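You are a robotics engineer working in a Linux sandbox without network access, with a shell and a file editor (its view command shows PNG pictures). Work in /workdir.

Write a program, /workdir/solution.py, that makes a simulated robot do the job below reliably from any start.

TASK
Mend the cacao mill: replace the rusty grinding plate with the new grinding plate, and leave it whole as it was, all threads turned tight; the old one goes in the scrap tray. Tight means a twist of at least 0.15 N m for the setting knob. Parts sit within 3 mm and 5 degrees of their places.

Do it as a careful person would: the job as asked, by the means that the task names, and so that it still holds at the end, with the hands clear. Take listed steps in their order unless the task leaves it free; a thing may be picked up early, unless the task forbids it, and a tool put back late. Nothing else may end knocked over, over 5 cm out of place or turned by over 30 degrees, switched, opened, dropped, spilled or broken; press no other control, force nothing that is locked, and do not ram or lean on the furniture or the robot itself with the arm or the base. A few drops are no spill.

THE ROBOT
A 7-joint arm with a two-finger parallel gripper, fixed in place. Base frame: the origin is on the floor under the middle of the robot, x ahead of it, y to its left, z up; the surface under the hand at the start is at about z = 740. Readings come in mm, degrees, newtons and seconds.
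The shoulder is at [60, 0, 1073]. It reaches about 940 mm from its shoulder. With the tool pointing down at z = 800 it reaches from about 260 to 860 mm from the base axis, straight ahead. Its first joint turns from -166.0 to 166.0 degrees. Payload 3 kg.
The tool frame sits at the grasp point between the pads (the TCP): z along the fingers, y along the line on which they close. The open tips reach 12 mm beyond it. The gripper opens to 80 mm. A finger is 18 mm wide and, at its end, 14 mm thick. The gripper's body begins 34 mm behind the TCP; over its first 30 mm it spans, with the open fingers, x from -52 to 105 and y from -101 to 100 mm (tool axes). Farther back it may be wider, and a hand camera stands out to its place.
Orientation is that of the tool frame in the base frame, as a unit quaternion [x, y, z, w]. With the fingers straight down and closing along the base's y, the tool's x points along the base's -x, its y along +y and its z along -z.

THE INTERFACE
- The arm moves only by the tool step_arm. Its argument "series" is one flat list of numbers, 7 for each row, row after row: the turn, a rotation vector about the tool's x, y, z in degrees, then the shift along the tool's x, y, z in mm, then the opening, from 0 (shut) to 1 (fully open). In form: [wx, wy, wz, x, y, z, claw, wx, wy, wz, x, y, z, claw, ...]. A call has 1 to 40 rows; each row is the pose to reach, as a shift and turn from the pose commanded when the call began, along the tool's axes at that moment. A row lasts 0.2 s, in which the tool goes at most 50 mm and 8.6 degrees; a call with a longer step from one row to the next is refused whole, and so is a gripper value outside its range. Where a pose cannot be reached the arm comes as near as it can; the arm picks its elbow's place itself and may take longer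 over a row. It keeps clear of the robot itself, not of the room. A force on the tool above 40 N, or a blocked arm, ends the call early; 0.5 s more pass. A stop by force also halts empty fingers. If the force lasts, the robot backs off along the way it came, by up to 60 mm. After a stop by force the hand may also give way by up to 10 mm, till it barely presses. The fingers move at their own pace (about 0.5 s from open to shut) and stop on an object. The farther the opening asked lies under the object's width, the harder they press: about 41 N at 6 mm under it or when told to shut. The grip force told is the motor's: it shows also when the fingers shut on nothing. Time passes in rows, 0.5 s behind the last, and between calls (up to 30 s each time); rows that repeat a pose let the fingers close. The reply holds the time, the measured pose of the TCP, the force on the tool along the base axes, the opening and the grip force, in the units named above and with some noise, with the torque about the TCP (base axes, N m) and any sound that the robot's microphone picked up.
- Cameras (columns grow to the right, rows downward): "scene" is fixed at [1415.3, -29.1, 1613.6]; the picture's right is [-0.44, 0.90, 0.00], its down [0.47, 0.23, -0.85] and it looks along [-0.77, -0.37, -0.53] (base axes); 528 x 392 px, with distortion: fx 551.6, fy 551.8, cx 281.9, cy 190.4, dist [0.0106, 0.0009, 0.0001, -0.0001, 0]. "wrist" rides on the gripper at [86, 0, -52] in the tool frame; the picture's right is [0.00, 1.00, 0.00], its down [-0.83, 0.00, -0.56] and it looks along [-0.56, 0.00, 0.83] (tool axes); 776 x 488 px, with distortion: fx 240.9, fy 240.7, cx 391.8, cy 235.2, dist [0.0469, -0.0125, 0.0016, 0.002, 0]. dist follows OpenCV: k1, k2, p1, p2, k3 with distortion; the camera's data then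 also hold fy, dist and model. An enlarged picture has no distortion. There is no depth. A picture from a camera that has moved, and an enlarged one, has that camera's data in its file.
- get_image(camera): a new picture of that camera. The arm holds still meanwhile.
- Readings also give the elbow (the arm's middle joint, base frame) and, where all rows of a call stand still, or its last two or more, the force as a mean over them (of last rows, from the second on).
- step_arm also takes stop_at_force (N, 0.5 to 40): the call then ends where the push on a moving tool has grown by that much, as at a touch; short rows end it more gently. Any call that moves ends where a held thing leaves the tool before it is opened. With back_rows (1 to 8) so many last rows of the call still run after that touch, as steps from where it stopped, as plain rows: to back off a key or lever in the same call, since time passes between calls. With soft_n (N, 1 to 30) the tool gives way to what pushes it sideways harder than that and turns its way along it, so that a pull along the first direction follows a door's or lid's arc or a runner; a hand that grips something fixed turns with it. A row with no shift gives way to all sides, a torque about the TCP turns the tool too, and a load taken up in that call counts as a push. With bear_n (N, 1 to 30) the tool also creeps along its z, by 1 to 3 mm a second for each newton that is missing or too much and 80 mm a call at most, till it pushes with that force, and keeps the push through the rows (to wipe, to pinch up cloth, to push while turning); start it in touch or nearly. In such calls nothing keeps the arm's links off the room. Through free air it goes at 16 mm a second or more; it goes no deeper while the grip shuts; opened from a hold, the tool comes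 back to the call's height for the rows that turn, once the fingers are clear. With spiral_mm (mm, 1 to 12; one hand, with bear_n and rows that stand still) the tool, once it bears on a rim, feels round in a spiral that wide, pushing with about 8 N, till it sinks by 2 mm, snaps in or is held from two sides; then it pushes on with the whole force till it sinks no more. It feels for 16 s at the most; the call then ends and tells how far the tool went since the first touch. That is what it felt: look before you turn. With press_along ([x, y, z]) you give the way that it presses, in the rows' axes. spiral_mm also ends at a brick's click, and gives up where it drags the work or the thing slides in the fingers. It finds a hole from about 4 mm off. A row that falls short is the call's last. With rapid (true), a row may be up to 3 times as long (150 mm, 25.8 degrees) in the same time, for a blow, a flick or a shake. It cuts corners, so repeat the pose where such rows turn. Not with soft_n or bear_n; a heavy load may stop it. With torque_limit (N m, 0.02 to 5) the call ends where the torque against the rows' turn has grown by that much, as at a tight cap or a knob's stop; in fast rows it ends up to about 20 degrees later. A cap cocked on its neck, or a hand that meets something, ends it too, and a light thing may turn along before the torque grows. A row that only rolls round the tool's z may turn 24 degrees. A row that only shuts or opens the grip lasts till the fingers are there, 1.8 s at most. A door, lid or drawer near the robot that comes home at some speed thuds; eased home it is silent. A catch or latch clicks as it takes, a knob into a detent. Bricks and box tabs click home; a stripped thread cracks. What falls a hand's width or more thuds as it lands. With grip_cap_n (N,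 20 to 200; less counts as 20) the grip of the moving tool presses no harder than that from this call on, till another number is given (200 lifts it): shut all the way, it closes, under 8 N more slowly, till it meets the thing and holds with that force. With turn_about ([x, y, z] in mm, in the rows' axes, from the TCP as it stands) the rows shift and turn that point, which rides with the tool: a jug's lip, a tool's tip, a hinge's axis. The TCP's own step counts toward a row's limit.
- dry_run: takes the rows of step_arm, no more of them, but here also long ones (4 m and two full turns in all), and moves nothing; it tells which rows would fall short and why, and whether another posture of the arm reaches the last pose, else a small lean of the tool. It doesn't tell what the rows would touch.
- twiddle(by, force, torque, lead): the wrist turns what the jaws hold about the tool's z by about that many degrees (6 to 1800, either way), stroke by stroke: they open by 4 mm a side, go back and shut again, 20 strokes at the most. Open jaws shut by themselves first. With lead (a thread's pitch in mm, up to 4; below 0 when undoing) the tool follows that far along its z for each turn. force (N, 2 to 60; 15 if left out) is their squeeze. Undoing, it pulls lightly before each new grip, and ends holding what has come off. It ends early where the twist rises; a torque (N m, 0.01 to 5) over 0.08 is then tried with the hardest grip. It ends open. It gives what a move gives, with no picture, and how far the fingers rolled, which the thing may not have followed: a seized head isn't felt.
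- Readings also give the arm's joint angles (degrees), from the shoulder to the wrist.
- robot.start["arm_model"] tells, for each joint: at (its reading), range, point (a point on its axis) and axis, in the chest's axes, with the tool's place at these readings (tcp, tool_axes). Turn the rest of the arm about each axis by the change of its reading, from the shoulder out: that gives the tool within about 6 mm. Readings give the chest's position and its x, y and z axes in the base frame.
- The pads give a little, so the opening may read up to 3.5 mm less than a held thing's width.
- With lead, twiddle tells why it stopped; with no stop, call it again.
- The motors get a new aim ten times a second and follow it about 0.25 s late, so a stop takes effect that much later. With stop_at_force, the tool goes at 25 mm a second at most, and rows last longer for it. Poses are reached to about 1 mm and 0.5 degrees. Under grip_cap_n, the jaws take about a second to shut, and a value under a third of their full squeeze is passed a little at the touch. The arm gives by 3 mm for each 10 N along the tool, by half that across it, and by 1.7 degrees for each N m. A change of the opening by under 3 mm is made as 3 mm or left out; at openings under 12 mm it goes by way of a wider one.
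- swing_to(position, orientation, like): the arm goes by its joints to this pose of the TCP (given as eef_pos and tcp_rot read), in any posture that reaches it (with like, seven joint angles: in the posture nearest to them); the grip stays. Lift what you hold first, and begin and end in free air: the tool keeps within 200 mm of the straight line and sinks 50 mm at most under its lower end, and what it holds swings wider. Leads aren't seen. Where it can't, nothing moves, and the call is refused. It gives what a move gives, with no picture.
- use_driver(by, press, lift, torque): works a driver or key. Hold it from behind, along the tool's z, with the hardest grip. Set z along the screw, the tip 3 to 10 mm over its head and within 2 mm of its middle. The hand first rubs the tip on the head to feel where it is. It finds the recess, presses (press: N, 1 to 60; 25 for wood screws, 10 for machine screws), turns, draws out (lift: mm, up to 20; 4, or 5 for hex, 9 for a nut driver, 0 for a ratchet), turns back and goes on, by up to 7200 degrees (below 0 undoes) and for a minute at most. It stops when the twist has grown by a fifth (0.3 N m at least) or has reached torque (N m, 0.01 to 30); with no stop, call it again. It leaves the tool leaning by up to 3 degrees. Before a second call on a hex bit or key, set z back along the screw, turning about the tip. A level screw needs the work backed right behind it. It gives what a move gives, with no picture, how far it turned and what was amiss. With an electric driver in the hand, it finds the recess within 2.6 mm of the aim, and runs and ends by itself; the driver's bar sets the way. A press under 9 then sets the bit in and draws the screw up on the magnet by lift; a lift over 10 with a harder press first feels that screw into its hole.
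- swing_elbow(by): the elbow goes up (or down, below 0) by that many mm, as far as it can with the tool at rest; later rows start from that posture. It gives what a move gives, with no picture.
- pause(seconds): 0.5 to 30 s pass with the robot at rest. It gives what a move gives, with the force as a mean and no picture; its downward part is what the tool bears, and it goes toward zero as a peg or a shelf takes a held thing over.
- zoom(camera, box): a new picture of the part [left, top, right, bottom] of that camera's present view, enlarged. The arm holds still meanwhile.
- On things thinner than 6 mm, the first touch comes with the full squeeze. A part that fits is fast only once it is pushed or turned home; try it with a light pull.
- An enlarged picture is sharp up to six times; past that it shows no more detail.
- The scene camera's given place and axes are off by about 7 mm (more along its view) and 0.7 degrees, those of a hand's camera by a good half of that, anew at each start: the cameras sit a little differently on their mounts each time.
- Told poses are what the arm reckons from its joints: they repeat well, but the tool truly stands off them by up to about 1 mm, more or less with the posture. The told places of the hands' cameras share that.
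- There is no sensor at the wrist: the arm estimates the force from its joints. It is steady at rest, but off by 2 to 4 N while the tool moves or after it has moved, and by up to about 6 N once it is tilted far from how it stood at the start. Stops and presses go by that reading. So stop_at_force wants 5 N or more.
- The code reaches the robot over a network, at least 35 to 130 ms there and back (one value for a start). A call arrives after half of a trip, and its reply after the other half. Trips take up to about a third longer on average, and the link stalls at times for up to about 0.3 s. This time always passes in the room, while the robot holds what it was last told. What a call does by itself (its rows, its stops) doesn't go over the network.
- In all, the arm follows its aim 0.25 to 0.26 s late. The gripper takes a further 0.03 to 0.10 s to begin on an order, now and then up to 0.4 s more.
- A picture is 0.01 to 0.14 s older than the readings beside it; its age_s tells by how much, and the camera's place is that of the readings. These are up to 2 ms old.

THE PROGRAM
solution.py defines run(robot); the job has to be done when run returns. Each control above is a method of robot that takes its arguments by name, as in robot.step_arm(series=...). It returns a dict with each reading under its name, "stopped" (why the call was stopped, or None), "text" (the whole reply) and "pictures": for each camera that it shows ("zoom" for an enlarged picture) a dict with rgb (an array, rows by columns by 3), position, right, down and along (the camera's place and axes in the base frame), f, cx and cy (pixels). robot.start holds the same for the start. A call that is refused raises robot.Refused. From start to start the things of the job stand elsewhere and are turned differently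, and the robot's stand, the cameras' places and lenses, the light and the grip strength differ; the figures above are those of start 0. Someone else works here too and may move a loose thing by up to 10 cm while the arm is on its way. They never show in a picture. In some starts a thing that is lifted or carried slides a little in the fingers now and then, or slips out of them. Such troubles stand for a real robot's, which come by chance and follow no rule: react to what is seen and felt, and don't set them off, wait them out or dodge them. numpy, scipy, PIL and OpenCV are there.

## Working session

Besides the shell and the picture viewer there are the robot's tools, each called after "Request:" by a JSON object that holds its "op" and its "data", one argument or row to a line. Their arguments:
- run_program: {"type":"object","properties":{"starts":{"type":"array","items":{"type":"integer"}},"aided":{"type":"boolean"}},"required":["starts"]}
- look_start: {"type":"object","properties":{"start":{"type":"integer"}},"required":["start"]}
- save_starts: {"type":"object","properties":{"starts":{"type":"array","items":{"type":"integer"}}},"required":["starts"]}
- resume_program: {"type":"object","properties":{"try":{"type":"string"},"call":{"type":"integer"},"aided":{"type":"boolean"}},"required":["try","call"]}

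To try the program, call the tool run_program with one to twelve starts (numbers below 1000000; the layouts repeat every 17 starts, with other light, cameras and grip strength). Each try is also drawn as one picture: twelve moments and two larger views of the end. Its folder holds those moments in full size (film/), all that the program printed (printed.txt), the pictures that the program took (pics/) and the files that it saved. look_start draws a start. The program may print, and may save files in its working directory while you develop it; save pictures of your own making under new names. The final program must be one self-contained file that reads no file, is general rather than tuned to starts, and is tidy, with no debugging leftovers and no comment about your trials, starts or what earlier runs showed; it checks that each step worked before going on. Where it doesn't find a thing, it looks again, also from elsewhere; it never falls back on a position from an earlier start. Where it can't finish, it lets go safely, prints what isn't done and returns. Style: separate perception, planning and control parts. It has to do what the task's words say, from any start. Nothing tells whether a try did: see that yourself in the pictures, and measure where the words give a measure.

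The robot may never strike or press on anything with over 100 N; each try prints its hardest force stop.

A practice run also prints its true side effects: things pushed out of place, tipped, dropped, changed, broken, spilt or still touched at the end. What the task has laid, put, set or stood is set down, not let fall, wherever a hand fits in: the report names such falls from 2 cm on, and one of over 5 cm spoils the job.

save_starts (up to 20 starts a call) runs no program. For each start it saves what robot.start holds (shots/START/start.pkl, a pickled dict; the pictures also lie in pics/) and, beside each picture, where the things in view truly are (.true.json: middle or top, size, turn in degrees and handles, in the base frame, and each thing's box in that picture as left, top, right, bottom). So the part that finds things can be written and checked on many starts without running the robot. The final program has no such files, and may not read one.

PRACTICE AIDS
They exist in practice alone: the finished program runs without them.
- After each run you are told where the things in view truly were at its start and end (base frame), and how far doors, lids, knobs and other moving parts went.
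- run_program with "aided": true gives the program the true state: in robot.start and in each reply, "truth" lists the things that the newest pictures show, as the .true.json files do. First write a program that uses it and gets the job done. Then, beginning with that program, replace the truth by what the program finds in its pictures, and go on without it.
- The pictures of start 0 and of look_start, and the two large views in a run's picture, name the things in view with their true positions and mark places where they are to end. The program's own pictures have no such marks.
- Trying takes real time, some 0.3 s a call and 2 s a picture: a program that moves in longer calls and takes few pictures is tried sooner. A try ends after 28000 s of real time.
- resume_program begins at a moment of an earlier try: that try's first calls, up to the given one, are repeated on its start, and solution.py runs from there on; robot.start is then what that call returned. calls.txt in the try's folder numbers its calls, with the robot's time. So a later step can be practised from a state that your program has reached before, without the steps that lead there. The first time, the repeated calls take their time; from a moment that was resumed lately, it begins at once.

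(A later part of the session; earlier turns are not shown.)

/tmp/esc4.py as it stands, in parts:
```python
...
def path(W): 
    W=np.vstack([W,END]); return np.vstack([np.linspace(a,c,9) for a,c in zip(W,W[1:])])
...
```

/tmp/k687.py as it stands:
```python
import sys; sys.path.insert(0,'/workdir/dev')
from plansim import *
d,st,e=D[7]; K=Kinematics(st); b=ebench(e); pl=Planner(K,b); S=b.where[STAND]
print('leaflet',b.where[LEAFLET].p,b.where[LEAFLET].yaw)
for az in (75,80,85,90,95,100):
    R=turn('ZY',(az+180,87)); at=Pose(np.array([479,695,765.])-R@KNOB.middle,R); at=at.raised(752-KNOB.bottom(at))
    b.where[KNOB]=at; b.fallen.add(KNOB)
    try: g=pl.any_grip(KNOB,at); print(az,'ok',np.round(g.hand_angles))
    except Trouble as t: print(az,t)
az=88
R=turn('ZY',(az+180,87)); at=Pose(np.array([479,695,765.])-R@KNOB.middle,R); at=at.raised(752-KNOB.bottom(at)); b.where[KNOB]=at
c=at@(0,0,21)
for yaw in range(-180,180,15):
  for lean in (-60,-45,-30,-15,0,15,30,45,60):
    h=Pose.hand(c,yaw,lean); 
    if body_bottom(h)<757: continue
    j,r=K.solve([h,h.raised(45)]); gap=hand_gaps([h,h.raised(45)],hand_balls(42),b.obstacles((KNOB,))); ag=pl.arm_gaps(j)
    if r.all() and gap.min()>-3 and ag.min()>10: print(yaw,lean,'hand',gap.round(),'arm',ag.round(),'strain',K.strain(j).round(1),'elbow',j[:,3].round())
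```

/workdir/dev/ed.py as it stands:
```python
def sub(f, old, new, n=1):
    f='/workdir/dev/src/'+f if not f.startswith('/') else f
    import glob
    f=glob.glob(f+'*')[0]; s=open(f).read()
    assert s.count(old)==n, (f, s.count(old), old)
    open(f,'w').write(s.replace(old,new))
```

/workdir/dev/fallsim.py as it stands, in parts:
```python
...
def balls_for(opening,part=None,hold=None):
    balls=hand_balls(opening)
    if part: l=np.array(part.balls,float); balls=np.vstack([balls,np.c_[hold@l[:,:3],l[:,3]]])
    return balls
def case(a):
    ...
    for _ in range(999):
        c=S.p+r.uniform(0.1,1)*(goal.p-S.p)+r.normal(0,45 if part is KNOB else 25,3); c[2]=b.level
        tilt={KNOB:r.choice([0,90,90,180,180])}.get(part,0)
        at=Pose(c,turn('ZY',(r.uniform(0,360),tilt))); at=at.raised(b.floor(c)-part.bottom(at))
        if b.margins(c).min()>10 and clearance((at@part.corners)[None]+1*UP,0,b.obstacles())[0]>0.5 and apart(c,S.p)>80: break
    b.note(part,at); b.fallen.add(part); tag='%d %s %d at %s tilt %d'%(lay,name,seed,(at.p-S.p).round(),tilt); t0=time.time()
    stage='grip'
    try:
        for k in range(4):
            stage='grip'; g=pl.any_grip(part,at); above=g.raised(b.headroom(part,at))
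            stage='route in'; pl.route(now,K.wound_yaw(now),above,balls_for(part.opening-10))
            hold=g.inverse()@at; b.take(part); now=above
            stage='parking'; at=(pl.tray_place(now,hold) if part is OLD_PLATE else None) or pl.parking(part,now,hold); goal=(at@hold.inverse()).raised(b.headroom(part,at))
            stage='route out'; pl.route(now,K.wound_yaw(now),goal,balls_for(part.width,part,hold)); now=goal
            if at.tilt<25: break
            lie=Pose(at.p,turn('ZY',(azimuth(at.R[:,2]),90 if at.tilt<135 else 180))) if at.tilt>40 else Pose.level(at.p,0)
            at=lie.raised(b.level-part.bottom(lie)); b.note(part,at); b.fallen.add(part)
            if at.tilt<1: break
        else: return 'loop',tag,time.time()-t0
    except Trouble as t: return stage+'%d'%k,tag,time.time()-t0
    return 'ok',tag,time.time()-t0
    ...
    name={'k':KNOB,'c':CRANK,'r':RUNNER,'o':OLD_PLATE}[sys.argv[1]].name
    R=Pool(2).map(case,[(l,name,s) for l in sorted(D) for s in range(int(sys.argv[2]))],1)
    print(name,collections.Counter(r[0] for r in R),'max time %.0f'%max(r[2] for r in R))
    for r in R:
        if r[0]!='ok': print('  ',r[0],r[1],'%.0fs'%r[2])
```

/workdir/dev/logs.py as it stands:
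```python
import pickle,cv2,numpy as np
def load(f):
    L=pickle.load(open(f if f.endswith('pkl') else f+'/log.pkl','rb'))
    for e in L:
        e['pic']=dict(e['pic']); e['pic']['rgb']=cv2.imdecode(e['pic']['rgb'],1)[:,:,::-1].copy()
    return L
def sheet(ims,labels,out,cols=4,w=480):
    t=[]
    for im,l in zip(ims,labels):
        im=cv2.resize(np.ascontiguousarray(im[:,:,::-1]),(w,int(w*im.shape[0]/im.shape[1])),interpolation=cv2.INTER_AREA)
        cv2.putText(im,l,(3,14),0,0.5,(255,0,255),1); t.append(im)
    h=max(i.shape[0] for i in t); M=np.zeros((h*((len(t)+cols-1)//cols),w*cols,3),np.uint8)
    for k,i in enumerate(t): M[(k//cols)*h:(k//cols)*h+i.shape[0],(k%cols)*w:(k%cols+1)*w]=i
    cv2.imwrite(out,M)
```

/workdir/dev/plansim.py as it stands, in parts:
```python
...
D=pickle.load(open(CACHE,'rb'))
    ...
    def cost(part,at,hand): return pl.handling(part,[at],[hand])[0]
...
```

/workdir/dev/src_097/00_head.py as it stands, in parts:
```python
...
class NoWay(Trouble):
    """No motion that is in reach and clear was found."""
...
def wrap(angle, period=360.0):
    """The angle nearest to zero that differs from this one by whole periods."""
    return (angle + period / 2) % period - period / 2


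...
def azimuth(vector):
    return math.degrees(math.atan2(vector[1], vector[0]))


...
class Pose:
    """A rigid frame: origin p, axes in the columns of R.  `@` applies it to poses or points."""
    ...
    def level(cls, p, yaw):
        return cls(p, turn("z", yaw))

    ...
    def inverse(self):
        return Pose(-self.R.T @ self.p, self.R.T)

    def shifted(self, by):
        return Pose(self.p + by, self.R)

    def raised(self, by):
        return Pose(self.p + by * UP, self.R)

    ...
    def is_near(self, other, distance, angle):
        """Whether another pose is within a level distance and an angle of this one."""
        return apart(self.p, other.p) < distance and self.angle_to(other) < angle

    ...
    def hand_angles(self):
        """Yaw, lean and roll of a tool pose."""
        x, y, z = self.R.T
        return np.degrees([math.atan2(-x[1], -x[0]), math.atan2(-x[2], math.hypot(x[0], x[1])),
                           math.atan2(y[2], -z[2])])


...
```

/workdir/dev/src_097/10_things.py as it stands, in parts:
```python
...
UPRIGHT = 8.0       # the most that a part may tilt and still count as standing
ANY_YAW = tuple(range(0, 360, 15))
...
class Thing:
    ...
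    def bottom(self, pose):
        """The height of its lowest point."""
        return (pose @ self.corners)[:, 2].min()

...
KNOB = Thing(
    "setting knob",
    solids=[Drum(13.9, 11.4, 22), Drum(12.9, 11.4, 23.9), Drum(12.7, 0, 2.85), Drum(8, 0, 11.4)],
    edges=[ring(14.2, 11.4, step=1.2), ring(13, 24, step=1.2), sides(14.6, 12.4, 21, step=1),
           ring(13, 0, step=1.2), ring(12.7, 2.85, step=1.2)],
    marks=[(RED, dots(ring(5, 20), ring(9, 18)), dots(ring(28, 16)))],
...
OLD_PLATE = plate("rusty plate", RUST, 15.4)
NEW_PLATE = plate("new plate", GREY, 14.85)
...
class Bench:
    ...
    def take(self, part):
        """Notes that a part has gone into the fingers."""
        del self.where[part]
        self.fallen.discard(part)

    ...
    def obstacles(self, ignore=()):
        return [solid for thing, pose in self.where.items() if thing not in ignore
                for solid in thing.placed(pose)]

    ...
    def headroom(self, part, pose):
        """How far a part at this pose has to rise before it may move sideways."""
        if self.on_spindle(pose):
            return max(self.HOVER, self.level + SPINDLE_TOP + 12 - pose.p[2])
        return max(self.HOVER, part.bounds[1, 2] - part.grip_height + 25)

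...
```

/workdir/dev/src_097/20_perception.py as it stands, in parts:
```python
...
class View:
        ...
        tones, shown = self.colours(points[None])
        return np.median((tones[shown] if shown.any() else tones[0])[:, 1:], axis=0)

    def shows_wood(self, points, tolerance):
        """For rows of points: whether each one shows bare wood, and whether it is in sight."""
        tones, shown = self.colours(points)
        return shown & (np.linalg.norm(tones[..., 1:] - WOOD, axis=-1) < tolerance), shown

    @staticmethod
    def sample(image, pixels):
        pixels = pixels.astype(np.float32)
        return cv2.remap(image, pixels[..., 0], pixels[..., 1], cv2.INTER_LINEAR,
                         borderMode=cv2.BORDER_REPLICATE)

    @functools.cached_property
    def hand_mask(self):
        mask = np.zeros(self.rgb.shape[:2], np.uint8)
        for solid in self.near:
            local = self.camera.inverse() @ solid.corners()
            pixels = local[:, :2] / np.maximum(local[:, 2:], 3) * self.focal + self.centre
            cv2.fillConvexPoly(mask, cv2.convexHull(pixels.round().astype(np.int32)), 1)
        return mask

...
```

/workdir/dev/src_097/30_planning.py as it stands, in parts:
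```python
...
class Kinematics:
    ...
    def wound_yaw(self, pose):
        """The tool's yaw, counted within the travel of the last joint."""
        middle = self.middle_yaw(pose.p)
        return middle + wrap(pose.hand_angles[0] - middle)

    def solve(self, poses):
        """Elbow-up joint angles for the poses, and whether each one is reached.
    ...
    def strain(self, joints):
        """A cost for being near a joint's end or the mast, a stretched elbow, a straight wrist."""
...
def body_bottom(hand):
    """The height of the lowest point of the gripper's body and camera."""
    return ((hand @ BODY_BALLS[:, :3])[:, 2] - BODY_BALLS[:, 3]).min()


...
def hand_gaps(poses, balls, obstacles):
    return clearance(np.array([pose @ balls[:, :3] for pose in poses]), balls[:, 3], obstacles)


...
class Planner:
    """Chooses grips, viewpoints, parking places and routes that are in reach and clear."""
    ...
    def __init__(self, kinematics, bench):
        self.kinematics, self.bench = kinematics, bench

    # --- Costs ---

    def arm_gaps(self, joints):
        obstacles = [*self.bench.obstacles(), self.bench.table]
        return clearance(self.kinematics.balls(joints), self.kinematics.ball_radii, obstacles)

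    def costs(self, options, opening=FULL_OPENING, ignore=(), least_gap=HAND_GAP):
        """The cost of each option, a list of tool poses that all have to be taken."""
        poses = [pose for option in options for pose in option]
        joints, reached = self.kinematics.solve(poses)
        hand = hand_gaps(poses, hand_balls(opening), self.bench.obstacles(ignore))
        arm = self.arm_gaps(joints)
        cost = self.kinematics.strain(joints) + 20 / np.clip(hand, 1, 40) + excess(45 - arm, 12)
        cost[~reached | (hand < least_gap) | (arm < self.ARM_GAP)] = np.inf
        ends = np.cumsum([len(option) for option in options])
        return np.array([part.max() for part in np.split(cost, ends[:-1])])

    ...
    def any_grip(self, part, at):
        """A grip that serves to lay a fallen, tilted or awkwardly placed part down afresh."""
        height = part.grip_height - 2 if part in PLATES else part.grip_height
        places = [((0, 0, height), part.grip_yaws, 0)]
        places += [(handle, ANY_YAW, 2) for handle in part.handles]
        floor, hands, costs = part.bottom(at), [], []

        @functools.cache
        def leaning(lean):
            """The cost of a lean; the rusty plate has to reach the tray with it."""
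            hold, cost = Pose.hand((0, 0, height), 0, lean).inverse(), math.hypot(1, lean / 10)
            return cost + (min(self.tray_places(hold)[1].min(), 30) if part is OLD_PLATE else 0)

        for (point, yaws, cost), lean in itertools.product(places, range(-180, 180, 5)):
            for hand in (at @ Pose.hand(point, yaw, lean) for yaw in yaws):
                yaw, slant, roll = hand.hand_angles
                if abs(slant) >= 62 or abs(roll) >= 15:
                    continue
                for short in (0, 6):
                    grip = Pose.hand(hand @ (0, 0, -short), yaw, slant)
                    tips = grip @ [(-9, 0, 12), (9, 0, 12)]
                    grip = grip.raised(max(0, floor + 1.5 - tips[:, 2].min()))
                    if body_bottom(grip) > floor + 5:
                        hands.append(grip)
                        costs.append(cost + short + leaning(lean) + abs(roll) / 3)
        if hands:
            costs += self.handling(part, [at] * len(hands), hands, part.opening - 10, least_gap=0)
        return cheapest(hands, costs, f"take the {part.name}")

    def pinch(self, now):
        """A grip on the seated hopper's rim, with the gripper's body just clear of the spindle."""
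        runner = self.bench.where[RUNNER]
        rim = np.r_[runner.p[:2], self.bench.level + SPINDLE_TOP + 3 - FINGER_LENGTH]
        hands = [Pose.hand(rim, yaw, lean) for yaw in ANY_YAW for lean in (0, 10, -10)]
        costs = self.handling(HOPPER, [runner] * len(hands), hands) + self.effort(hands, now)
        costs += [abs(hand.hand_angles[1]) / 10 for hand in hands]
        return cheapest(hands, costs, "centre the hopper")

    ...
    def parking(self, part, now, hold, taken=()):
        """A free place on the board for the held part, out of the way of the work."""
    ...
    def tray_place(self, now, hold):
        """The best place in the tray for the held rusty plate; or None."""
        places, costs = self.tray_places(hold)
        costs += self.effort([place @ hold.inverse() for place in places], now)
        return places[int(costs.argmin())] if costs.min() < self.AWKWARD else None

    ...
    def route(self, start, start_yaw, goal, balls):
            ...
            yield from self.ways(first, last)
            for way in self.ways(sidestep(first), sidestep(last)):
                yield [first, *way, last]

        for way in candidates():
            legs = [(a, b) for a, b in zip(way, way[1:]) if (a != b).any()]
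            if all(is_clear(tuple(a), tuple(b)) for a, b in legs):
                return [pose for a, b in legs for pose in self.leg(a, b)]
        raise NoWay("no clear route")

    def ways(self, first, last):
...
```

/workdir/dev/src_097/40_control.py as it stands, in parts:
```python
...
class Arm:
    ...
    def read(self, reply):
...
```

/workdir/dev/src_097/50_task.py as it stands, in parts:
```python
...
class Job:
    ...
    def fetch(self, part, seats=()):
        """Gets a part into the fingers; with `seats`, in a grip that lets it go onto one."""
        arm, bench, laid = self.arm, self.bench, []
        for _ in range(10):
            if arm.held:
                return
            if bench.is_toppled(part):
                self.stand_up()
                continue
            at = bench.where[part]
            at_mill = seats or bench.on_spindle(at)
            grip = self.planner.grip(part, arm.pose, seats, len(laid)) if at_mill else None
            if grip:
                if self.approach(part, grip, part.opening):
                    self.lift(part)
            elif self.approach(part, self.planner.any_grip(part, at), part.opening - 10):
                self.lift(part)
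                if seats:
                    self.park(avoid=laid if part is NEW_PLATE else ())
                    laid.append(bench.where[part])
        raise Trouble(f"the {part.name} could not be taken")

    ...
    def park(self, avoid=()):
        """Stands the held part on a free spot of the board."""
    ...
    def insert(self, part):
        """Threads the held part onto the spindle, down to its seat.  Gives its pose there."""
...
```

```bash
cd /workdir/dev; export OMP_NUM_THREADS=1 OPENBLAS_NUM_THREADS=1; cat pv.py | head -12; time timeout 550 python fallsim.py k 10; grep -h "slipped" /workdir/runs/0[89]*/printed.txt | sort | uniq -c; ls -d /workdir/runs/0[89]* | wc -l
```

```text
"""dev access to the perception sources"""
import sys,glob; sys.path.insert(0,'/workdir/dev')
for f in sorted(glob.glob('/workdir/dev/src/[0-3]*.py')): exec(compile(open(f).read(),f,'exec'))
from logs import load,sheet
np.set_printoptions(suppress=True,linewidth=170,precision=2)
def draw(view,thing,local,others=(),im=None,col=(0,255,255)):
    t=Trace(view,thing,local,others,2.5); im=view.rgb.copy() if im is None else im
    if len(t.base):
        a=(t.strengths*np.exp(-.5*t.peaks**2/(.45**2+.5/t.scale[:,None]**2))).max(1)
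        for u,w in zip(t.base,a): cv2.circle(im,tuple((u*8).round().astype(int)),8,col if w>.3 else (255,0,255),-1,cv2.LINE_AA,3)
    return im
RUNS=['008_start0','010_start4','010_start5','010_start7','011_start1','011_start22','011_start23','011_start24','011_start32']
setting knob Counter({'ok': 142, 'grip0': 18, 'route in0': 6, 'loop': 2, 'route out0': 2}) max time 27
   grip0 1 setting knob 5 at [-30. -87.  14.] tilt 90 0s
   grip0 1 setting knob 6 at [94. 11. 24.] tilt 180 1s
   grip0 1 setting knob 7 at [110. -71.  14.] tilt 90 0s
   grip0 2 setting knob 8 at [92.  9. 25.] tilt 90 0s
   route in0 3 setting knob 2 at [-92. -45.  24.] tilt 180 12s
   route in0 3 setting knob 5 at [-129.  -46.   14.] tilt 90 13s
   grip0 3 setting knob 8 at [-133.  -77.   14.] tilt 90 0s
   route in0 4 setting knob 0 at [-198.  -96.   14.] tilt 90 8s
   grip0 6 setting knob 2 at [-170.  111.   14.] tilt 90 0s
   grip0 6 setting knob 3 at [ 32. 148.  24.] tilt 180 0s
   grip0 6 setting knob 5 at [-157.  133.   14.] tilt 90 0s
   grip0 8 setting knob 5 at [-101.   41.   14.] tilt 90 0s
   loop 8 setting knob 6 at [-105.  106.   24.] tilt 180 3s
   loop 8 setting knob 7 at [-144.   58.   24.] tilt 180 4s
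   route in0 9 setting knob 5 at [-222.    5.   14.] tilt 90 8s
   grip0 11 setting knob 9 at [-87.  22.  14.] tilt 90 0s
   grip0 12 setting knob 0 at [ -31. -117.   14.] tilt 90 0s
   grip0 12 setting knob 1 at [  42. -108.   14.] tilt 90 0s
   grip0 12 setting knob 2 at [ 80. -53.  14.] tilt 90 0s
   route out0 12 setting knob 4 at [ -1. -97.  35.] tilt 180 27s
   route out0 12 setting knob 7 at [   1. -139.   24.] tilt 180 20s
   grip0 13 setting knob 4 at [-90. -32.  24.] tilt 180 1s
   grip0 13 setting knob 6 at [-187.  -68.   28.] tilt 180 1s
   grip0 13 setting knob 8 at [-231. -100.   28.] tilt 180 0s
   grip0 14 setting knob 1 at [143.   3.  14.] tilt 90 0s
   route in0 14 setting knob 2 at [-115.   14.   24.] tilt 180 9s
   route in0 14 setting knob 7 at [-114.  -41.   14.] tilt 90 17s
   grip0 15 setting knob 6 at [-98. -65.  14.] tilt 90 0s
      6 Setback: the crank slipped out of the fingers
      7 Setback: the new plate slipped out of the fingers
      1 Setback: the runner slipped out of the fingers
      3 Setback: the rusty plate slipped out of the fingers
     20 Setback: the setting knob slipped out of the fingers
104
real	5m11.071s
user	10m1.407s
sys	0m4.970s
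```

```bash
cd /workdir; sed -n 1,125p dev/src/00_head.py
```

```text
"""Mend the cacao mill: swap the rusty grinding plate for the new one.

The mill is a stack on a fixed spindle: plate, runner (which carries the hopper), crank and
setting knob.  The upper parts are taken off and parked on the work board, the plates are
exchanged with the hand leaning so that the spindle passes between the gripper and its camera,
and the stack is rebuilt.  Each part is looked at before it is gripped, in the fingers, and after
it is let go.  After a setback the step is taken up again from what is then seen.

The file holds, in this order: geometry, the shapes of the things, perception, planning, control
and the job.  Lengths are in mm, angles in degrees, forces in N and twists in N m.
"""
import contextlib
import functools
import itertools
import math
from dataclasses import dataclass, replace

import cv2
import numpy as np
from scipy.spatial import ConvexHull
from scipy.spatial.transform import Rotation


class Trouble(Exception):
    """A step could not be done."""


class NoWay(Trouble):
    """No motion that is in reach and clear was found."""


class Slipped(Trouble):
    """The held part has left the fingers."""

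    def __init__(self, part, pose):
        super().__init__(f"the {part.name} slipped out of the fingers")
        self.part, self.pose = part, pose


# =================================================================================================
# Geometry
# =================================================================================================

UP = np.array([0.0, 0.0, 1.0])


def turn(axes, degrees):
    return Rotation.from_euler(axes, degrees, degrees=True).as_matrix()


def wrap(angle, period=360.0):
    """The angle nearest to zero that differs from this one by whole periods."""
    return (angle + period / 2) % period - period / 2


def heading(yaw):
    return np.array([math.cos(math.radians(yaw)), math.sin(math.radians(yaw)), 0.0])


def azimuth(vector):
    return math.degrees(math.atan2(vector[1], vector[0]))


def tipped(toward, degrees):
    """The turn that tips an upright thing toward a heading."""
    return Rotation.from_rotvec(degrees * heading(toward + 90), degrees=True).as_matrix()


def unit(vectors):
    return vectors / np.maximum(np.linalg.norm(vectors, axis=-1, keepdims=True), 1e-9)


def apart(a, b):
    """Level distance between two points."""
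    return float(np.hypot(a[0] - b[0], a[1] - b[1]))


def grid(centre, radius, step):
    """Points on a level disc."""
    ticks = np.arange(-radius, radius + 1, step)
    points = np.array([(x, y, 0) for x in ticks for y in ticks], float)
    return centre + points[np.hypot(points[:, 0], points[:, 1]) <= radius]


class Pose:
    """A rigid frame: origin p, axes in the columns of R.  `@` applies it to poses or points."""

    def __init__(self, p=(0, 0, 0), R=None):
        self.p = np.array(p, float)
        self.R = np.eye(3) if R is None else np.array(R, float)

    @classmethod
    def level(cls, p, yaw):
        return cls(p, turn("z", yaw))

    @classmethod
    def hand(cls, p, yaw, lean=0.0, roll=0.0):
        """A tool pose, fingers down.  The camera faces `yaw`; a negative lean raises it."""
        return cls(p, turn("ZYX", [yaw, -lean, roll]) @ turn("y", 180))

    @classmethod
    def of_tool(cls, readings):
        return cls(readings["eef_pos"], Rotation.from_quat(readings["tcp_rot"]).as_matrix())

    def __matmul__(self, other):
        if isinstance(other, Pose):
            return Pose(self.p + self.R @ other.p, self.R @ other.R)
        return np.asarray(other, float) @ self.R.T + self.p

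    def inverse(self):
        return Pose(-self.R.T @ self.p, self.R.T)

    def shifted(self, by):
        return Pose(self.p + by, self.R)

    def raised(self, by):
        return Pose(self.p + by * UP, self.R)

    def nudged(self, change):
        """Shifted by (x, y, z) and turned by a rotation vector, both in its own axes."""
        return self @ Pose(change[:3], Rotation.from_rotvec(change[3:], degrees=True).as_matrix())

    def spun(self, by):
        """Turned about its own z."""
        return self.nudged((0, 0, 0, 0, 0, by))
```

```bash
cd /workdir; python - <<'E'
import sys; sys.path.insert(0,'/workdir/dev')
from ed import sub
sub('30','''        floor, hands, costs = part.bottom(at), [], []
''','''        aims = [(at @ Pose.hand(point, yaw, lean), lean, cost) for point, yaws, cost in places
                for lean in range(-180, 180, 5) for yaw in yaws]
        if part is KNOB and at.tilt > UPRIGHT:      # at need, the closing fingers turn it into line
            aims += [(Pose.hand(at @ part.middle, yaw, lean), lean,
                      40 + abs(wrap(yaw - azimuth(at.R[:, 2]), 90)) / 8)
                     for lean in range(-60, 61, 10) for yaw in ANY_YAW]
        floor, hands, costs = part.bottom(at), [], []
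''')
sub('30','''        for (point, yaws, cost), lean in itertools.product(places, range(-180, 180, 5)):
            for hand in (at @ Pose.hand(point, yaw, lean) for yaw in yaws):
                yaw, slant, roll = hand.hand_angles
                if abs(slant) >= 62 or abs(roll) >= 15:
                    continue
                for short in (0, 6):
                    grip = Pose.hand(hand @ (0, 0, -short), yaw, slant)
                    tips = grip @ [(-9, 0, 12), (9, 0, 12)]
                    grip = grip.raised(max(0, floor + 1.5 - tips[:, 2].min()))
                    if body_bottom(grip) > floor + 5:
                        hands.append(grip)
                        costs.append(cost + short + leaning(lean) + abs(roll) / 3)
''','''        for hand, lean, cost in aims:
            yaw, slant, roll = hand.hand_angles
            if abs(slant) >= 62 or abs(roll) >= 15:
                continue
            for short in (0, 6):
                grip = Pose.hand(hand @ (0, 0, -short), yaw, slant)
                tips = grip @ [(-9, 0, 12), (9, 0, 12)]
                grip = grip.raised(max(0, floor + 1.5 - tips[:, 2].min()))
                if body_bottom(grip) > floor + 5:
                    hands.append(grip)
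                    costs.append(cost + short + leaning(lean) + abs(roll) / 3)
''')
sub('30','''    def pinch(self, now):''','''    @staticmethod
    def in_line(at, grip):
        """The pose that the closing fingers give the knob, if it lies askew between them."""
        middle, skew = at @ KNOB.middle, wrap(azimuth(at.R[:, 2]) - grip.hand_angles[0], 180)
        return Pose.level(middle, -skew) @ at.shifted(-middle)

    def pinch(self, now):''')
sub('50','''        at = bench.where[part]
        hold = arm.aim.inverse() @ at
''','''        at = bench.where[part]
        if part is KNOB and at.tilt > UPRIGHT:
            at = self.planner.in_line(at, arm.aim)
        hold = arm.aim.inverse() @ at
''')
s=open('dev/fallsim.py').read()
s=s.replace("hold=g.inverse()@at; b.take(part); now=above","hold=g.inverse()@(pl.in_line(at,g) if part is KNOB and at.tilt>8 else at); b.take(part); now=above")
s=s.replace("stage='route in';","tag+=' g%s'%np.round(g.hand_angles[:2]); stage='route in';")
s=s.replace("R=Pool(2).map(case,[(l,name,s) for l in sorted(D) for s in range(int(sys.argv[2]))],1)","R=Pool(2).map(case,[(int(a.split(':')[0]),name,int(a.split(':')[1])) for a in sys.argv[2:]] if ':' in sys.argv[2] else [(l,name,s) for l in sorted(D) for s in range(int(sys.argv[2]))],1)")
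s=s.replace("if r[0]!='ok':","if r[0]!='ok' or ':' in sys.argv[2]:")
open('dev/fallsim.py','w').write(s)
E
cd dev; export OMP_NUM_THREADS=1 OPENBLAS_NUM_THREADS=1; time python fallsim.py k 1:5 1:6 1:7 2:8 3:2 3:5 3:8 4:0 6:2 6:3 6:5 8:5 8:6 8:7 9:5 11:9 12:0 12:1 12:2 12:4 12:7 13:4 13:6 13:8 14:1 14:2 14:7 15:6; python /tmp/k687.py | head -7
```

```text
setting knob Counter({'ok': 10, 'grip0': 7, 'route in0': 6, 'loop': 3, 'route out0': 2}) max time 24
   ok 1 setting knob 5 at [-30. -87.  14.] tilt 90 g[90. 10.] 1s
   grip0 1 setting knob 6 at [94. 11. 24.] tilt 180 1s
   ok 1 setting knob 7 at [110. -71.  14.] tilt 90 g[-120.  -50.] g[-120.  -50.] 12s
   grip0 2 setting knob 8 at [92.  9. 25.] tilt 90 0s
   route in0 3 setting knob 2 at [-92. -45.  24.] tilt 180 g[-119.  -40.] 14s
   route in0 3 setting knob 5 at [-129.  -46.   14.] tilt 90 g[148. -45.] 16s
   ok 3 setting knob 8 at [-133.  -77.   14.] tilt 90 g[135. -10.] g[ 90. -50.] 2s
   route in0 4 setting knob 0 at [-198.  -96.   14.] tilt 90 g[136. -50.] 10s
   ok 6 setting knob 2 at [-170.  111.   14.] tilt 90 g[120.   0.] g[165. -50.] 2s
   grip0 6 setting knob 3 at [ 32. 148.  24.] tilt 180 1s
   ok 6 setting knob 5 at [-157.  133.   14.] tilt 90 g[120.   0.] g[165. -50.] 2s
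   ok 8 setting knob 5 at [-101.   41.   14.] tilt 90 g[150. -30.] g[-75. -30.] 2s
   loop 8 setting knob 6 at [-105.  106.   24.] tilt 180 g[-174.  -35.] g[-174.  -10.] g[-174.  -10.] g[-174.  -10.] 4s
   loop 8 setting knob 7 at [-144.   58.   24.] tilt 180 g[154. -30.] g[-161.  -10.] g[-161.  -10.] g[-161.  -10.] 4s
   route in0 9 setting knob 5 at [-222.    5.   14.] tilt 90 g[131. -50.] 9s
   ok 11 setting knob 9 at [-87.  22.  14.] tilt 90 g[-165.  -50.] g[-120.  -30.] 6s
   loop 12 setting knob 0 at [ -31. -117.   14.] tilt 90 g[75.  0.] g[165. -20.] g[165. -20.] g[165. -20.] 4s
   ok 12 setting knob 1 at [  42. -108.   14.] tilt 90 g[-30. -30.] 10s
   grip0 12 setting knob 2 at [ 80. -53.  14.] tilt 90 0s
   route out0 12 setting knob 4 at [ -1. -97.  35.] tilt 180 g[-84. -35.] 23s
   route out0 12 setting knob 7 at [   1. -139.   24.] tilt 180 g[-86. -30.] 24s
   ok 13 setting knob 4 at [-90. -32.  24.] tilt 180 g[180. -30.] g[ 45. -35.] 10s
   grip0 13 setting knob 6 at [-187.  -68.   28.] tilt 180 1s
   grip0 13 setting knob 8 at [-231. -100.   28.] tilt 180 1s
   grip0 14 setting knob 1 at [143.   3.  14.] tilt 90 0s
   route in0 14 setting knob 2 at [-115.   14.   24.] tilt 180 g[156. -45.] 10s
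   route in0 14 setting knob 7 at [-114.  -41.   14.] tilt 90 g[-116.  -45.] 18s
   ok 15 setting knob 6 at [-98. -65.  14.] tilt 90 g[30. 20.] 2s
leaflet [687. 694. 741.] 135.0
75 ok [165. -30.   0.]
80 ok [165. -30.   0.]
85 ok [165. -30.   0.]
90 ok [165. -30.   0.]
95 ok [165. -30.   0.]
100 ok [165. -30.   0.]
real	1m42.837s
user	3m16.447s
sys	0m0.621s
```

```bash
cd /workdir/dev; export OMP_NUM_THREADS=1 OPENBLAS_NUM_THREADS=1; cat > /tmp/dbg.py <<'E'
import sys; sys.path.insert(0,'/workdir/dev')
import fallsim
from fallsim import *
orig=Planner.route
def route(self,start,sy,goal,balls):
    K=self.kinematics; j,r=K.solve([start,goal])
    print('  route from',start.p.round(),np.round(start.hand_angles),round(sy),'to',goal.p.round(),np.round(goal.hand_angles),'wound',round(K.wound_yaw(goal)),'\n    joints',j.round().tolist(),'armgap',self.arm_gaps(j).round(),'handgap',hand_gaps([start,goal],balls,[*self.bench.obstacles(),self.bench.table]).round(), 'strain',K.strain(j).round(1))
    if os.environ.get('NOROUTE'): return []
    return orig(self,start,sy,goal,balls)
Planner.route=route
for a in sys.argv[1:]:
    l,s=map(int,a.split(':')); print(l,'mill',D[l][2]['where']["mill's stand"][0].round()); print(case((l,KNOB.name,s)))
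E
NOROUTE=1 python /tmp/dbg.py 3:2 3:5 4:0 9:5 14:2 14:7 12:4 12:7 8:6 12:0 2>&1 | cut -c1-220
```

```text
3 mill [793. 132. 753.]
  route from [794. 133. 973.] [145.   0.   0.] 145 to [701.  87. 814.] [-119.  -40.   -0.] wound -119 
    joints [[10.0, 42.0, -0.0, 71.0, -0.0, 67.0, -135.0], [-26.0, 41.0, 33.0, 113.0, 52.0, 19.0, 67.0]] armgap [157.  39.] handgap [55. 11.] strain [0. 1.]
  route from [701.  87. 814.] [-119.  -40.   -0.] -119 to [591. 139. 816.] [106.  30.   0.] wound 106 
    joints [[-26.0, 41.0, 33.0, 113.0, 52.0, 19.0, 67.0], [-0.0, 28.0, 9.0, 122.0, 39.0, 42.0, -131.0]] armgap [39. 58.] handgap [11. 22.] strain [1. 0.]
  route from [591. 139. 816.] [106.  30.   0.] 106 to [587. 152. 814.] [106. -50.   0.] wound 106 
    joints [[-0.0, 28.0, 9.0, 122.0, 39.0, 42.0, -131.0], [40.0, 34.0, -12.0, 116.0, -52.0, 58.0, -37.0]] armgap [ 58. 101.] handgap [22. 27.] strain [0. 0.]
  route from [587. 152. 814.] [106. -50.   0.] 106 to [615. 112. 821.] [16. 30.  0.] wound 16 
    joints [[40.0, 34.0, -12.0, 116.0, -52.0, 58.0, -37.0], [4.0, 28.0, 6.0, 139.0, -4.0, -17.0, -3.0]] armgap [101. 128.] handgap [42. 42.] strain [0. 3.]
('ok', '3 setting knob 2 at [-92. -45.  24.] tilt 180 g[-119.  -40.] g[106. -50.]', 2.7738587856292725)
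3 mill [793. 132. 753.]
  route from [794. 133. 973.] [145.   0.   0.] 145 to [679.  77. 816.] [148. -45.   0.] wound 148 
    joints [[10.0, 42.0, -0.0, 71.0, -0.0, 67.0, -135.0], [64.0, 55.0, -50.0, 127.0, 12.0, -10.0, -124.0]] armgap [157.  91.] handgap [55.  9.] strain [0. 5.]
  route from [679.  77. 816.] [148. -45.   0.] 148 to [557.  76. 816.] [103. -45.   0.] wound 103 
    joints [[64.0, 55.0, -50.0, 127.0, 12.0, -10.0, -124.0], [31.0, 26.0, -11.0, 128.0, -57.0, 50.0, -36.0]] armgap [ 91. 113.] handgap [ 9. 38.] strain [5. 0.]
  route from [557.  76. 816.] [103. -45.   0.] 103 to [558.  72. 814.] [103.  30.   0.] wound 103 
    joints [[31.0, 26.0, -11.0, 128.0, -57.0, 50.0, -36.0], [-6.0, 24.0, 8.0, 129.0, 41.0, 42.0, -137.0]] armgap [112. 110.] handgap [29. 27.] strain [0. 0.]
  route from [558.  72. 814.] [103.  30.   0.] 103 to [614. 109. 822.] [103. -45.  -0.] wound 103 
    joints [[-6.0, 24.0, 8.0, 129.0, 41.0, 42.0, -137.0], [32.0, 33.0, -11.0, 116.0, -51.0, 53.0, -42.0]] armgap [110. 119.] handgap [38. 43.] strain [0. 0.]
('ok', '3 setting knob 5 at [-129.  -46.   14.] tilt 90 g[148. -45.] g[103.  30.]', 2.2179524898529053)
4 mill [793. 133. 752.]
  route from [793. 133. 959.] [115.   0.   0.] 115 to [580.  52. 813.] [136. -50.   0.] wound 136 
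    joints [[10.0, 42.0, 0.0, 72.0, 0.0, 65.0, -105.0], [84.0, 61.0, -58.0, 143.0, 21.0, -6.0, -110.0]] armgap [144.  83.] handgap [42. 27.] strain [0. 6.]
  route from [580.  52. 813.] [136. -50.   0.] 136 to [593. -46. 820.] [91. 30. -0.] wound 91 
    joints [[84.0, 61.0, -58.0, 143.0, 21.0, -6.0, -110.0], [-19.0, 27.0, 8.0, 123.0, 38.0, 44.0, -134.0]] armgap [ 83. 135.] handgap [42. 42.] strain [6. 0.]
('ok', '4 setting knob 0 at [-198.  -96.   14.] tilt 90 g[136. -50.]', 0.8647637367248535)
9 mill [793. 133. 752.]
  route from [793. 133. 959.] [115.   0.   0.] 115 to [557. 154. 813.] [131. -50.   0.] wound 131 
    joints [[10.0, 42.0, 0.0, 72.0, 0.0, 65.0, -105.0], [86.0, 45.0, -58.0, 135.0, -43.0, 19.0, -51.0]] armgap [144. 102.] handgap [42. 27.] strain [0. 2.]
  route from [557. 154. 813.] [131. -50.   0.] 131 to [692.  14. 820.] [131.  30.  -0.] wound 131 
    joints [[86.0, 45.0, -58.0, 135.0, -43.0, 19.0, -51.0], [-8.0, 46.0, 4.0, 87.0, 19.0, 70.0, -145.0]] armgap [102.  54.] handgap [42. 18.] strain [2. 0.]
('ok', '9 setting knob 5 at [-222.    5.   14.] tilt 90 g[131. -50.]', 0.9065940380096436)
14 mill [759.  98. 753.]
  route from [760.  99. 973.] [143.   0.   0.] 143 to [643. 112. 814.] [156. -45.   0.] wound 156 
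    joints [[8.0, 33.0, -0.0, 85.0, -0.0, 61.0, -135.0], [67.0, 51.0, -45.0, 132.0, 26.0, -17.0, -140.0]] armgap [157.  88.] handgap [55. 26.] strain [0. 3.]
  route from [643. 112. 814.] [156. -45.   0.] 156 to [556. 105. 815.] [111.  30.   0.] wound 111 
    joints [[67.0, 51.0, -45.0, 132.0, 26.0, -17.0, -140.0], [-2.0, 25.0, 8.0, 128.0, 39.0, 44.0, -138.0]] armgap [88. 53.] handgap [33. 26.] strain [3. 0.]
  route from [556. 105. 815.] [111.  30.   0.] 111 to [551. 118. 814.] [111. -50.   0.] wound 111 
    joints [[-2.0, 25.0, 8.0, 128.0, 39.0, 44.0, -138.0], [40.0, 28.0, -14.0, 128.0, -60.0, 52.0, -33.0]] armgap [ 53. 102.] handgap [26. 27.] strain [0. 0.]
  route from [551. 118. 814.] [111. -50.   0.] 111 to [638.  -0. 821.] [111.  30.   0.] wound 111 
    joints [[40.0, 28.0, -14.0, 128.0, -60.0, 52.0, -33.0], [-12.0, 34.0, 6.0, 109.0, 28.0, 55.0, -137.0]] armgap [102.  52.] handgap [42. 16.] strain [0. 0.]
('ok', '14 setting knob 2 at [-115.   14.   24.] tilt 180 g[156. -45.] g[111. -50.]', 2.4754583835601807)
14 mill [759.  98. 753.]
  route from [760.  99. 973.] [143.   0.   0.] 143 to [652.  73. 816.] [-116.  -45.    0.] wound -116 
    joints [[8.0, 33.0, -0.0, 85.0, -0.0, 61.0, -135.0], [-48.0, 46.0, 51.0, 124.0, 45.0, 13.0, 62.0]] armgap [157.  46.] handgap [55. 13.] strain [0. 2.]
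  route from [652.  73. 816.] [-116.  -45.    0.] -116 to [524.  42. 816.] [109. -45.   0.] wound 109 
    joints [[-48.0, 46.0, 51.0, 124.0, 45.0, 13.0, 62.0], [32.0, 21.0, -15.0, 138.0, -67.0, 44.0, -32.0]] armgap [ 46. 113.] handgap [13. 38.] strain [2. 0.]
  route from [524.  42. 816.] [109. -45.   0.] 109 to [525.  38. 814.] [109.  30.   0.] wound 109 
    joints [[32.0, 21.0, -15.0, 138.0, -67.0, 44.0, -32.0], [-9.0, 21.0, 7.0, 133.0, 38.0, 44.0, -143.0]] armgap [112. 100.] handgap [29. 27.] strain [0. 0.]
  route from [525.  38. 814.] [109.  30.   0.] 109 to [619.  35. 822.] [109. -45.  -0.] wound 109 
    joints [[-9.0, 21.0, 7.0, 133.0, 38.0, 44.0, -143.0], [27.0, 30.0, -14.0, 122.0, -62.0, 44.0, -43.0]] armgap [100.  83.] handgap [38. 22.] strain [0. 0.]
('ok', '14 setting knob 7 at [-114.  -41.   14.] tilt 90 g[-116.  -45.] g[109.  30.]', 2.221064329147339)
12 mill [  8. 723. 752.]
  route from [  8. 723. 959.] [-161.    0.    0.] 199 to [  7. 626. 824.] [-84. -35.   0.] wound 276 
    joints [[94.0, 38.0, -0.0, 80.0, -0.0, 62.0, -105.0], [93.0, 34.0, 1.0, 129.0, -1.0, -18.0, -181.0]] armgap [144.  69.] handgap [42. 26.] strain [0. 3.]
  route from [  7. 626. 824.] [-84. -35.   0.] 276 to [  3. 527. 816.] [141.  30.  -0.] wound 141 
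    joints [[93.0, 34.0, 1.0, 129.0, -1.0, -18.0, -181.0], [42.0, 35.0, 49.0, 141.0, 16.0, -2.0, -75.0]] armgap [ 69. 119.] handgap [31. 42.] strain [3. 7.]
  route from [  3. 527. 816.] [141.  30.  -0.] 141 to [ -8. 536. 813.] [141. -30.   0.] wound 141 
    joints [[42.0, 35.0, 49.0, 141.0, 16.0, -2.0, -75.0], [106.0, 34.0, -4.0, 109.0, -18.0, 62.0, -26.0]] armgap [119.  90.] handgap [29. 27.] strain [7. 1.]
  route from [ -8. 536. 813.] [141. -30.   0.] 141 to [  2. 528. 823.] [141.  30.   0.] wound 141 
    joints [[106.0, 34.0, -4.0, 109.0, -18.0, 62.0, -26.0], [44.0, 33.0, 50.0, 140.0, 28.0, -1.0, -84.0]] armgap [ 90. 119.] handgap [27. 45.] strain [1. 6.]
('ok', '12 setting knob 4 at [ -1. -97.  35.] tilt 180 g[-84. -35.] g[141. -30.]', 2.267256259918213)
12 mill [  8. 723. 752.]
  route from [  8. 723. 959.] [-161.    0.    0.] 199 to [  9. 584. 813.] [-86. -30.   0.] wound 274 
    joints [[94.0, 38.0, -0.0, 80.0, -0.0, 62.0, -105.0], [96.0, 31.0, -1.0, 135.0, 0.0, -16.0, -180.0]] armgap [144.  98.] handgap [42. 26.] strain [0. 3.]
  route from [  9. 584. 813.] [-86. -30.   0.] 274 to [  3. 527. 816.] [139.  30.  -0.] wound 139 
    joints [[96.0, 31.0, -1.0, 135.0, 0.0, -16.0, -180.0], [42.0, 35.0, 49.0, 142.0, 11.0, -4.0, -70.0]] armgap [ 98. 121.] handgap [37. 44.] strain [3. 7.]
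  route from [  3. 527. 816.] [139.  30.  -0.] 139 to [ -8. 537. 813.] [139. -35.   0.] wound 139 
    joints [[42.0, 35.0, 49.0, 142.0, 11.0, -4.0, -70.0], [107.0, 37.0, -4.0, 105.0, -19.0, 69.0, -25.0]] armgap [121.  85.] handgap [30. 27.] strain [7. 1.]
  route from [ -8. 537. 813.] [139. -35.   0.] 139 to [  3. 527. 822.] [139.  30.  -0.] wound 139 
    joints [[107.0, 37.0, -4.0, 105.0, -19.0, 69.0, -25.0], [42.0, 34.0, 50.0, 141.0, 20.0, -3.0, -77.0]] armgap [ 85. 122.] handgap [28. 44.] strain [1. 6.]
('ok', '12 setting knob 7 at [   1. -139.   24.] tilt 180 g[-86. -30.] g[139. -35.]', 2.61297607421875)
8 mill [147. 652. 751.]
  route from [149. 652. 972.] [-143.    0.    0.] 217 to [ 43. 758. 813.] [-174.  -35.    0.] wound 186 
    joints [[82.0, 24.0, -0.0, 100.0, -0.0, 56.0, -135.0], [104.0, 60.0, -9.0, 66.0, -31.0, 60.0, -69.0]] armgap [158. 121.] handgap [55. 26.] strain [0. 1.]
  route from [ 43. 758. 813.] [-174.  -35.    0.] 186 to [-59. 731. 815.] [-174.   30.    0.] wound 186 
    joints [[104.0, 60.0, -9.0, 66.0, -31.0, 60.0, -69.0], [88.0, 56.0, 8.0, 73.0, 28.0, 57.0, -110.0]] armgap [128.  56.] handgap [40. 45.] strain [1. 0.]
  route from [-59. 731. 815.] [-174.   30.    0.] 186 to [-73. 729. 811.] [-174.  -10.   -0.] wound 186 
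    joints [[88.0, 56.0, 8.0, 73.0, 28.0, 57.0, -110.0], [104.0, 54.0, -3.0, 74.0, -9.0, 53.0, -78.0]] armgap [ 56. 126.] handgap [29. 25.] strain [0. 0.]
  route from [-73. 729. 811.] [-174.  -10.   -0.] 186 to [-68. 730. 820.] [-174.   30.   -0.] wound 186 
    joints [[104.0, 54.0, -3.0, 74.0, -9.0, 53.0, -78.0], [88.0, 55.0, 8.0, 74.0, 28.0, 57.0, -110.0]] armgap [152.  65.] handgap [42. 45.] strain [0. 0.]
  route from [-68. 730. 820.] [-174.   30.   -0.] 186 to [-73. 729. 811.] [-174.  -10.   -0.] wound 186 
    joints [[88.0, 55.0, 8.0, 74.0, 28.0, 57.0, -110.0], [104.0, 54.0, -3.0, 74.0, -9.0, 53.0, -78.0]] armgap [ 65. 126.] handgap [34. 25.] strain [0. 0.]
  route from [-73. 729. 811.] [-174.  -10.   -0.] 186 to [-68. 730. 820.] [-174.   30.   -0.] wound 186 
    joints [[104.0, 54.0, -3.0, 74.0, -9.0, 53.0, -78.0], [88.0, 55.0, 8.0, 74.0, 28.0, 57.0, -110.0]] armgap [152.  65.] handgap [42. 45.] strain [0. 0.]
  route from [-68. 730. 820.] [-174.   30.   -0.] 186 to [-73. 729. 811.] [-174.  -10.   -0.] wound 186 
    joints [[88.0, 55.0, 8.0, 74.0, 28.0, 57.0, -110.0], [104.0, 54.0, -3.0, 74.0, -9.0, 53.0, -78.0]] armgap [ 65. 126.] handgap [34. 25.] strain [0. 0.]
  route from [-73. 729. 811.] [-174.  -10.   -0.] 186 to [-68. 730. 820.] [-174.   30.   -0.] wound 186 
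    joints [[104.0, 54.0, -3.0, 74.0, -9.0, 53.0, -78.0], [88.0, 55.0, 8.0, 74.0, 28.0, 57.0, -110.0]] armgap [152.  65.] handgap [42. 45.] strain [0. 0.]
('loop', '8 setting knob 6 at [-105.  106.   24.] tilt 180 g[-174.  -35.] g[-174.  -10.] g[-174.  -10.] g[-174.  -10.]', 5.071472406387329)
12 mill [  8. 723. 752.]
  route from [  8. 723. 959.] [-161.    0.    0.] 199 to [-11. 606. 811.] [75.  0.  0.] wound 75 
    joints [[94.0, 38.0, -0.0, 80.0, -0.0, 62.0, -105.0], [97.0, 33.0, 0.0, 114.0, 0.0, 33.0, 22.0]] armgap [144.  39.] handgap [42. 21.] strain [0. 0.]
  route from [-11. 606. 811.] [75.  0.  0.] 75 to [ 38. 526. 814.] [165.  30.  -0.] wound 165 
    joints [[97.0, 33.0, 0.0, 114.0, 0.0, 33.0, 22.0], [76.0, 24.0, 13.0, 131.0, 54.0, 30.0, -126.0]] armgap [39. 99.] handgap [32. 39.] strain [0. 0.]
  route from [ 38. 526. 814.] [165.  30.  -0.] 165 to [ 28. 528. 813.] [165. -20.  -0.] wound 165 
    joints [[76.0, 24.0, 13.0, 131.0, 54.0, 30.0, -126.0], [103.0, 26.0, -6.0, 124.0, -25.0, 40.0, -47.0]] armgap [99. 87.] handgap [27. 26.] strain [0. 0.]
  route from [ 28. 528. 813.] [165. -20.  -0.] 165 to [ 36. 526. 823.] [165.  30.   0.] wound 165 
    joints [[103.0, 26.0, -6.0, 124.0, -25.0, 40.0, -47.0], [77.0, 23.0, 11.0, 131.0, 54.0, 31.0, -126.0]] armgap [ 87. 100.] handgap [27. 37.] strain [0. 0.]
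  route from [ 36. 526. 823.] [165.  30.   0.] 165 to [ 28. 528. 813.] [165. -20.  -0.] wound 165 
    joints [[77.0, 23.0, 11.0, 131.0, 54.0, 31.0, -126.0], [103.0, 26.0, -6.0, 124.0, -25.0, 40.0, -47.0]] armgap [100.  87.] handgap [35. 26.] strain [0. 0.]
  route from [ 28. 528. 813.] [165. -20.  -0.] 165 to [ 36. 526. 823.] [165.  30.   0.] wound 165 
    joints [[103.0, 26.0, -6.0, 124.0, -25.0, 40.0, -47.0], [77.0, 23.0, 11.0, 131.0, 54.0, 31.0, -126.0]] armgap [ 87. 100.] handgap [27. 37.] strain [0. 0.]
  route from [ 36. 526. 823.] [165.  30.   0.] 165 to [ 28. 528. 813.] [165. -20.  -0.] wound 165 
    joints [[77.0, 23.0, 11.0, 131.0, 54.0, 31.0, -126.0], [103.0, 26.0, -6.0, 124.0, -25.0, 40.0, -47.0]] armgap [100.  87.] handgap [35. 26.] strain [0. 0.]
  route from [ 28. 528. 813.] [165. -20.  -0.] 165 to [ 36. 526. 823.] [165.  30.   0.] wound 165 
    joints [[103.0, 26.0, -6.0, 124.0, -25.0, 40.0, -47.0], [77.0, 23.0, 11.0, 131.0, 54.0, 31.0, -126.0]] armgap [ 87. 100.] handgap [27. 37.] strain [0. 0.]
('loop', '12 setting knob 0 at [ -31. -117.   14.] tilt 90 g[75.  0.] g[165. -20.] g[165. -20.] g[165. -20.]', 4.245982646942139)
```

```bash
cd /workdir; python - <<'E'
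import sys; sys.path.insert(0,'/workdir/dev')
from ed import sub
sub('30','''        self.kinematics, self.bench = kinematics, bench

    # --- Costs ---
''','''        self.kinematics, self.bench = kinematics, bench
        self.dead_ends = []     # the goals to which no route was found

    # --- Costs ---
''')
sub('30','''        cost[~reached | (hand < least_gap) | (arm < self.ARM_GAP)] = np.inf
''','''        for goal in self.dead_ends:
            cost += [8 * pose.is_near(goal, 100, 25) for pose in poses]
        cost[~reached | (hand < least_gap) | (arm < self.ARM_GAP)] = np.inf
''')
sub('30','''        raise NoWay("no clear route")
''','''        self.dead_ends.append(goal)
        raise NoWay("no clear route")
''')
sub('50','''self.park(avoid=laid if part is NEW_PLATE else ())''','''self.park(avoid=laid if part is NEW_PLATE else laid[1:])''')
s=open('dev/fallsim.py').read()
a=s.index("        for k in range(4):"); b=s.index("            if at.tilt<25: break")
s=s[:a]+'''        laid=[]; setbacks=0
        for k in range(7):
            while True:
                stage='grip'; g=pl.any_grip(part,at); above=g.raised(b.headroom(part,at)); tag+=' g%s'%np.round(g.hand_angles[:2]); stage='route in'
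                try: pl.route(now,K.wound_yaw(now),above,balls_for(part.opening-10)); break
                except NoWay:
                    setbacks+=1; tag+='!'
                    if setbacks>=6: raise
            hold=g.inverse()@(pl.in_line(at,g) if part is KNOB and at.tilt>8 else at); b.take(part); now=above
            while True:
                stage='parking'; at=(pl.tray_place(now,hold) if part is OLD_PLATE else None) or pl.parking(part,now,hold,laid[1:]); goal=(at@hold.inverse()).raised(b.headroom(part,at)); stage='route out'
                try: pl.route(now,K.wound_yaw(now),goal,balls_for(part.width,part,hold)); break
                except NoWay:
                    setbacks+=1; tag+=' out!'
                    if setbacks>=6: raise
            now=goal; laid.append(Pose.level(np.r_[at.p[:2],b.level],0))
'''+s[b:]
open('dev/fallsim.py','w').write(s)
E
grep -n "def is_near" -A3 dev/src/00_head.py
cd dev; export OMP_NUM_THREADS=1 OPENBLAS_NUM_THREADS=1; time python fallsim.py k 3:2 3:5 4:0 8:6 8:7 9:5 12:0 12:4 12:7 14:2 14:7
```

```text
139:    def is_near(self, other, distance, angle):
140-        """Whether another pose is within a level distance and an angle of this one."""
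141-        return apart(self.p, other.p) < distance and self.angle_to(other) < angle
142-
setting knob Counter({'ok': 10, 'route in0': 1}) max time 94
   route in0 3 setting knob 2 at [-92. -45.  24.] tilt 180 g[-119.  -40.]! g[-119.  -40.]! g[-119.  -40.]! g[-119.  -40.]! g[-119.  -40.]! g[-119.  -40.]! 94s
   ok 3 setting knob 5 at [-129.  -46.   14.] tilt 90 g[148. -45.]! g[135. -20.] g[90. 30.] 20s
   ok 4 setting knob 0 at [-198.  -96.   14.] tilt 90 g[136. -50.]! g[-44.  -5.] g[-89. -50.] 12s
   ok 8 setting knob 6 at [-105.  106.   24.] tilt 180 g[-174.  -35.] g[-174.  -10.] g[-174.  -10.] g[141. -35.] 5s
   ok 8 setting knob 7 at [-144.   58.   24.] tilt 180 g[154. -30.] g[-161.  -10.] g[-161.  -10.] g[154. -20.] g[154. -35.] 6s
   ok 9 setting knob 5 at [-222.    5.   14.] tilt 90 g[131. -50.]! g[131. -20.] g[ 86. -50.] 15s
   ok 12 setting knob 0 at [ -31. -117.   14.] tilt 90 g[75.  0.] g[165. -20.] g[165. -20.] g[ 75. -40.] 5s
   ok 12 setting knob 4 at [ -1. -97.  35.] tilt 180 g[-84. -35.] out! g[141. -45.] 28s
   ok 12 setting knob 7 at [   1. -139.   24.] tilt 180 g[-86. -30.] out! g[139. -45.] 27s
   ok 14 setting knob 2 at [-115.   14.   24.] tilt 180 g[156. -45.]! g[-24.   5.] g[-69. -50.] 26s
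   ok 14 setting knob 7 at [-114.  -41.   14.] tilt 90 g[-116.  -45.]! g[-116.  -45.]! g[30. 20.] g[ 75. -50.] 33s
real	2m33.982s
user	4m30.148s
sys	0m0.618s
```

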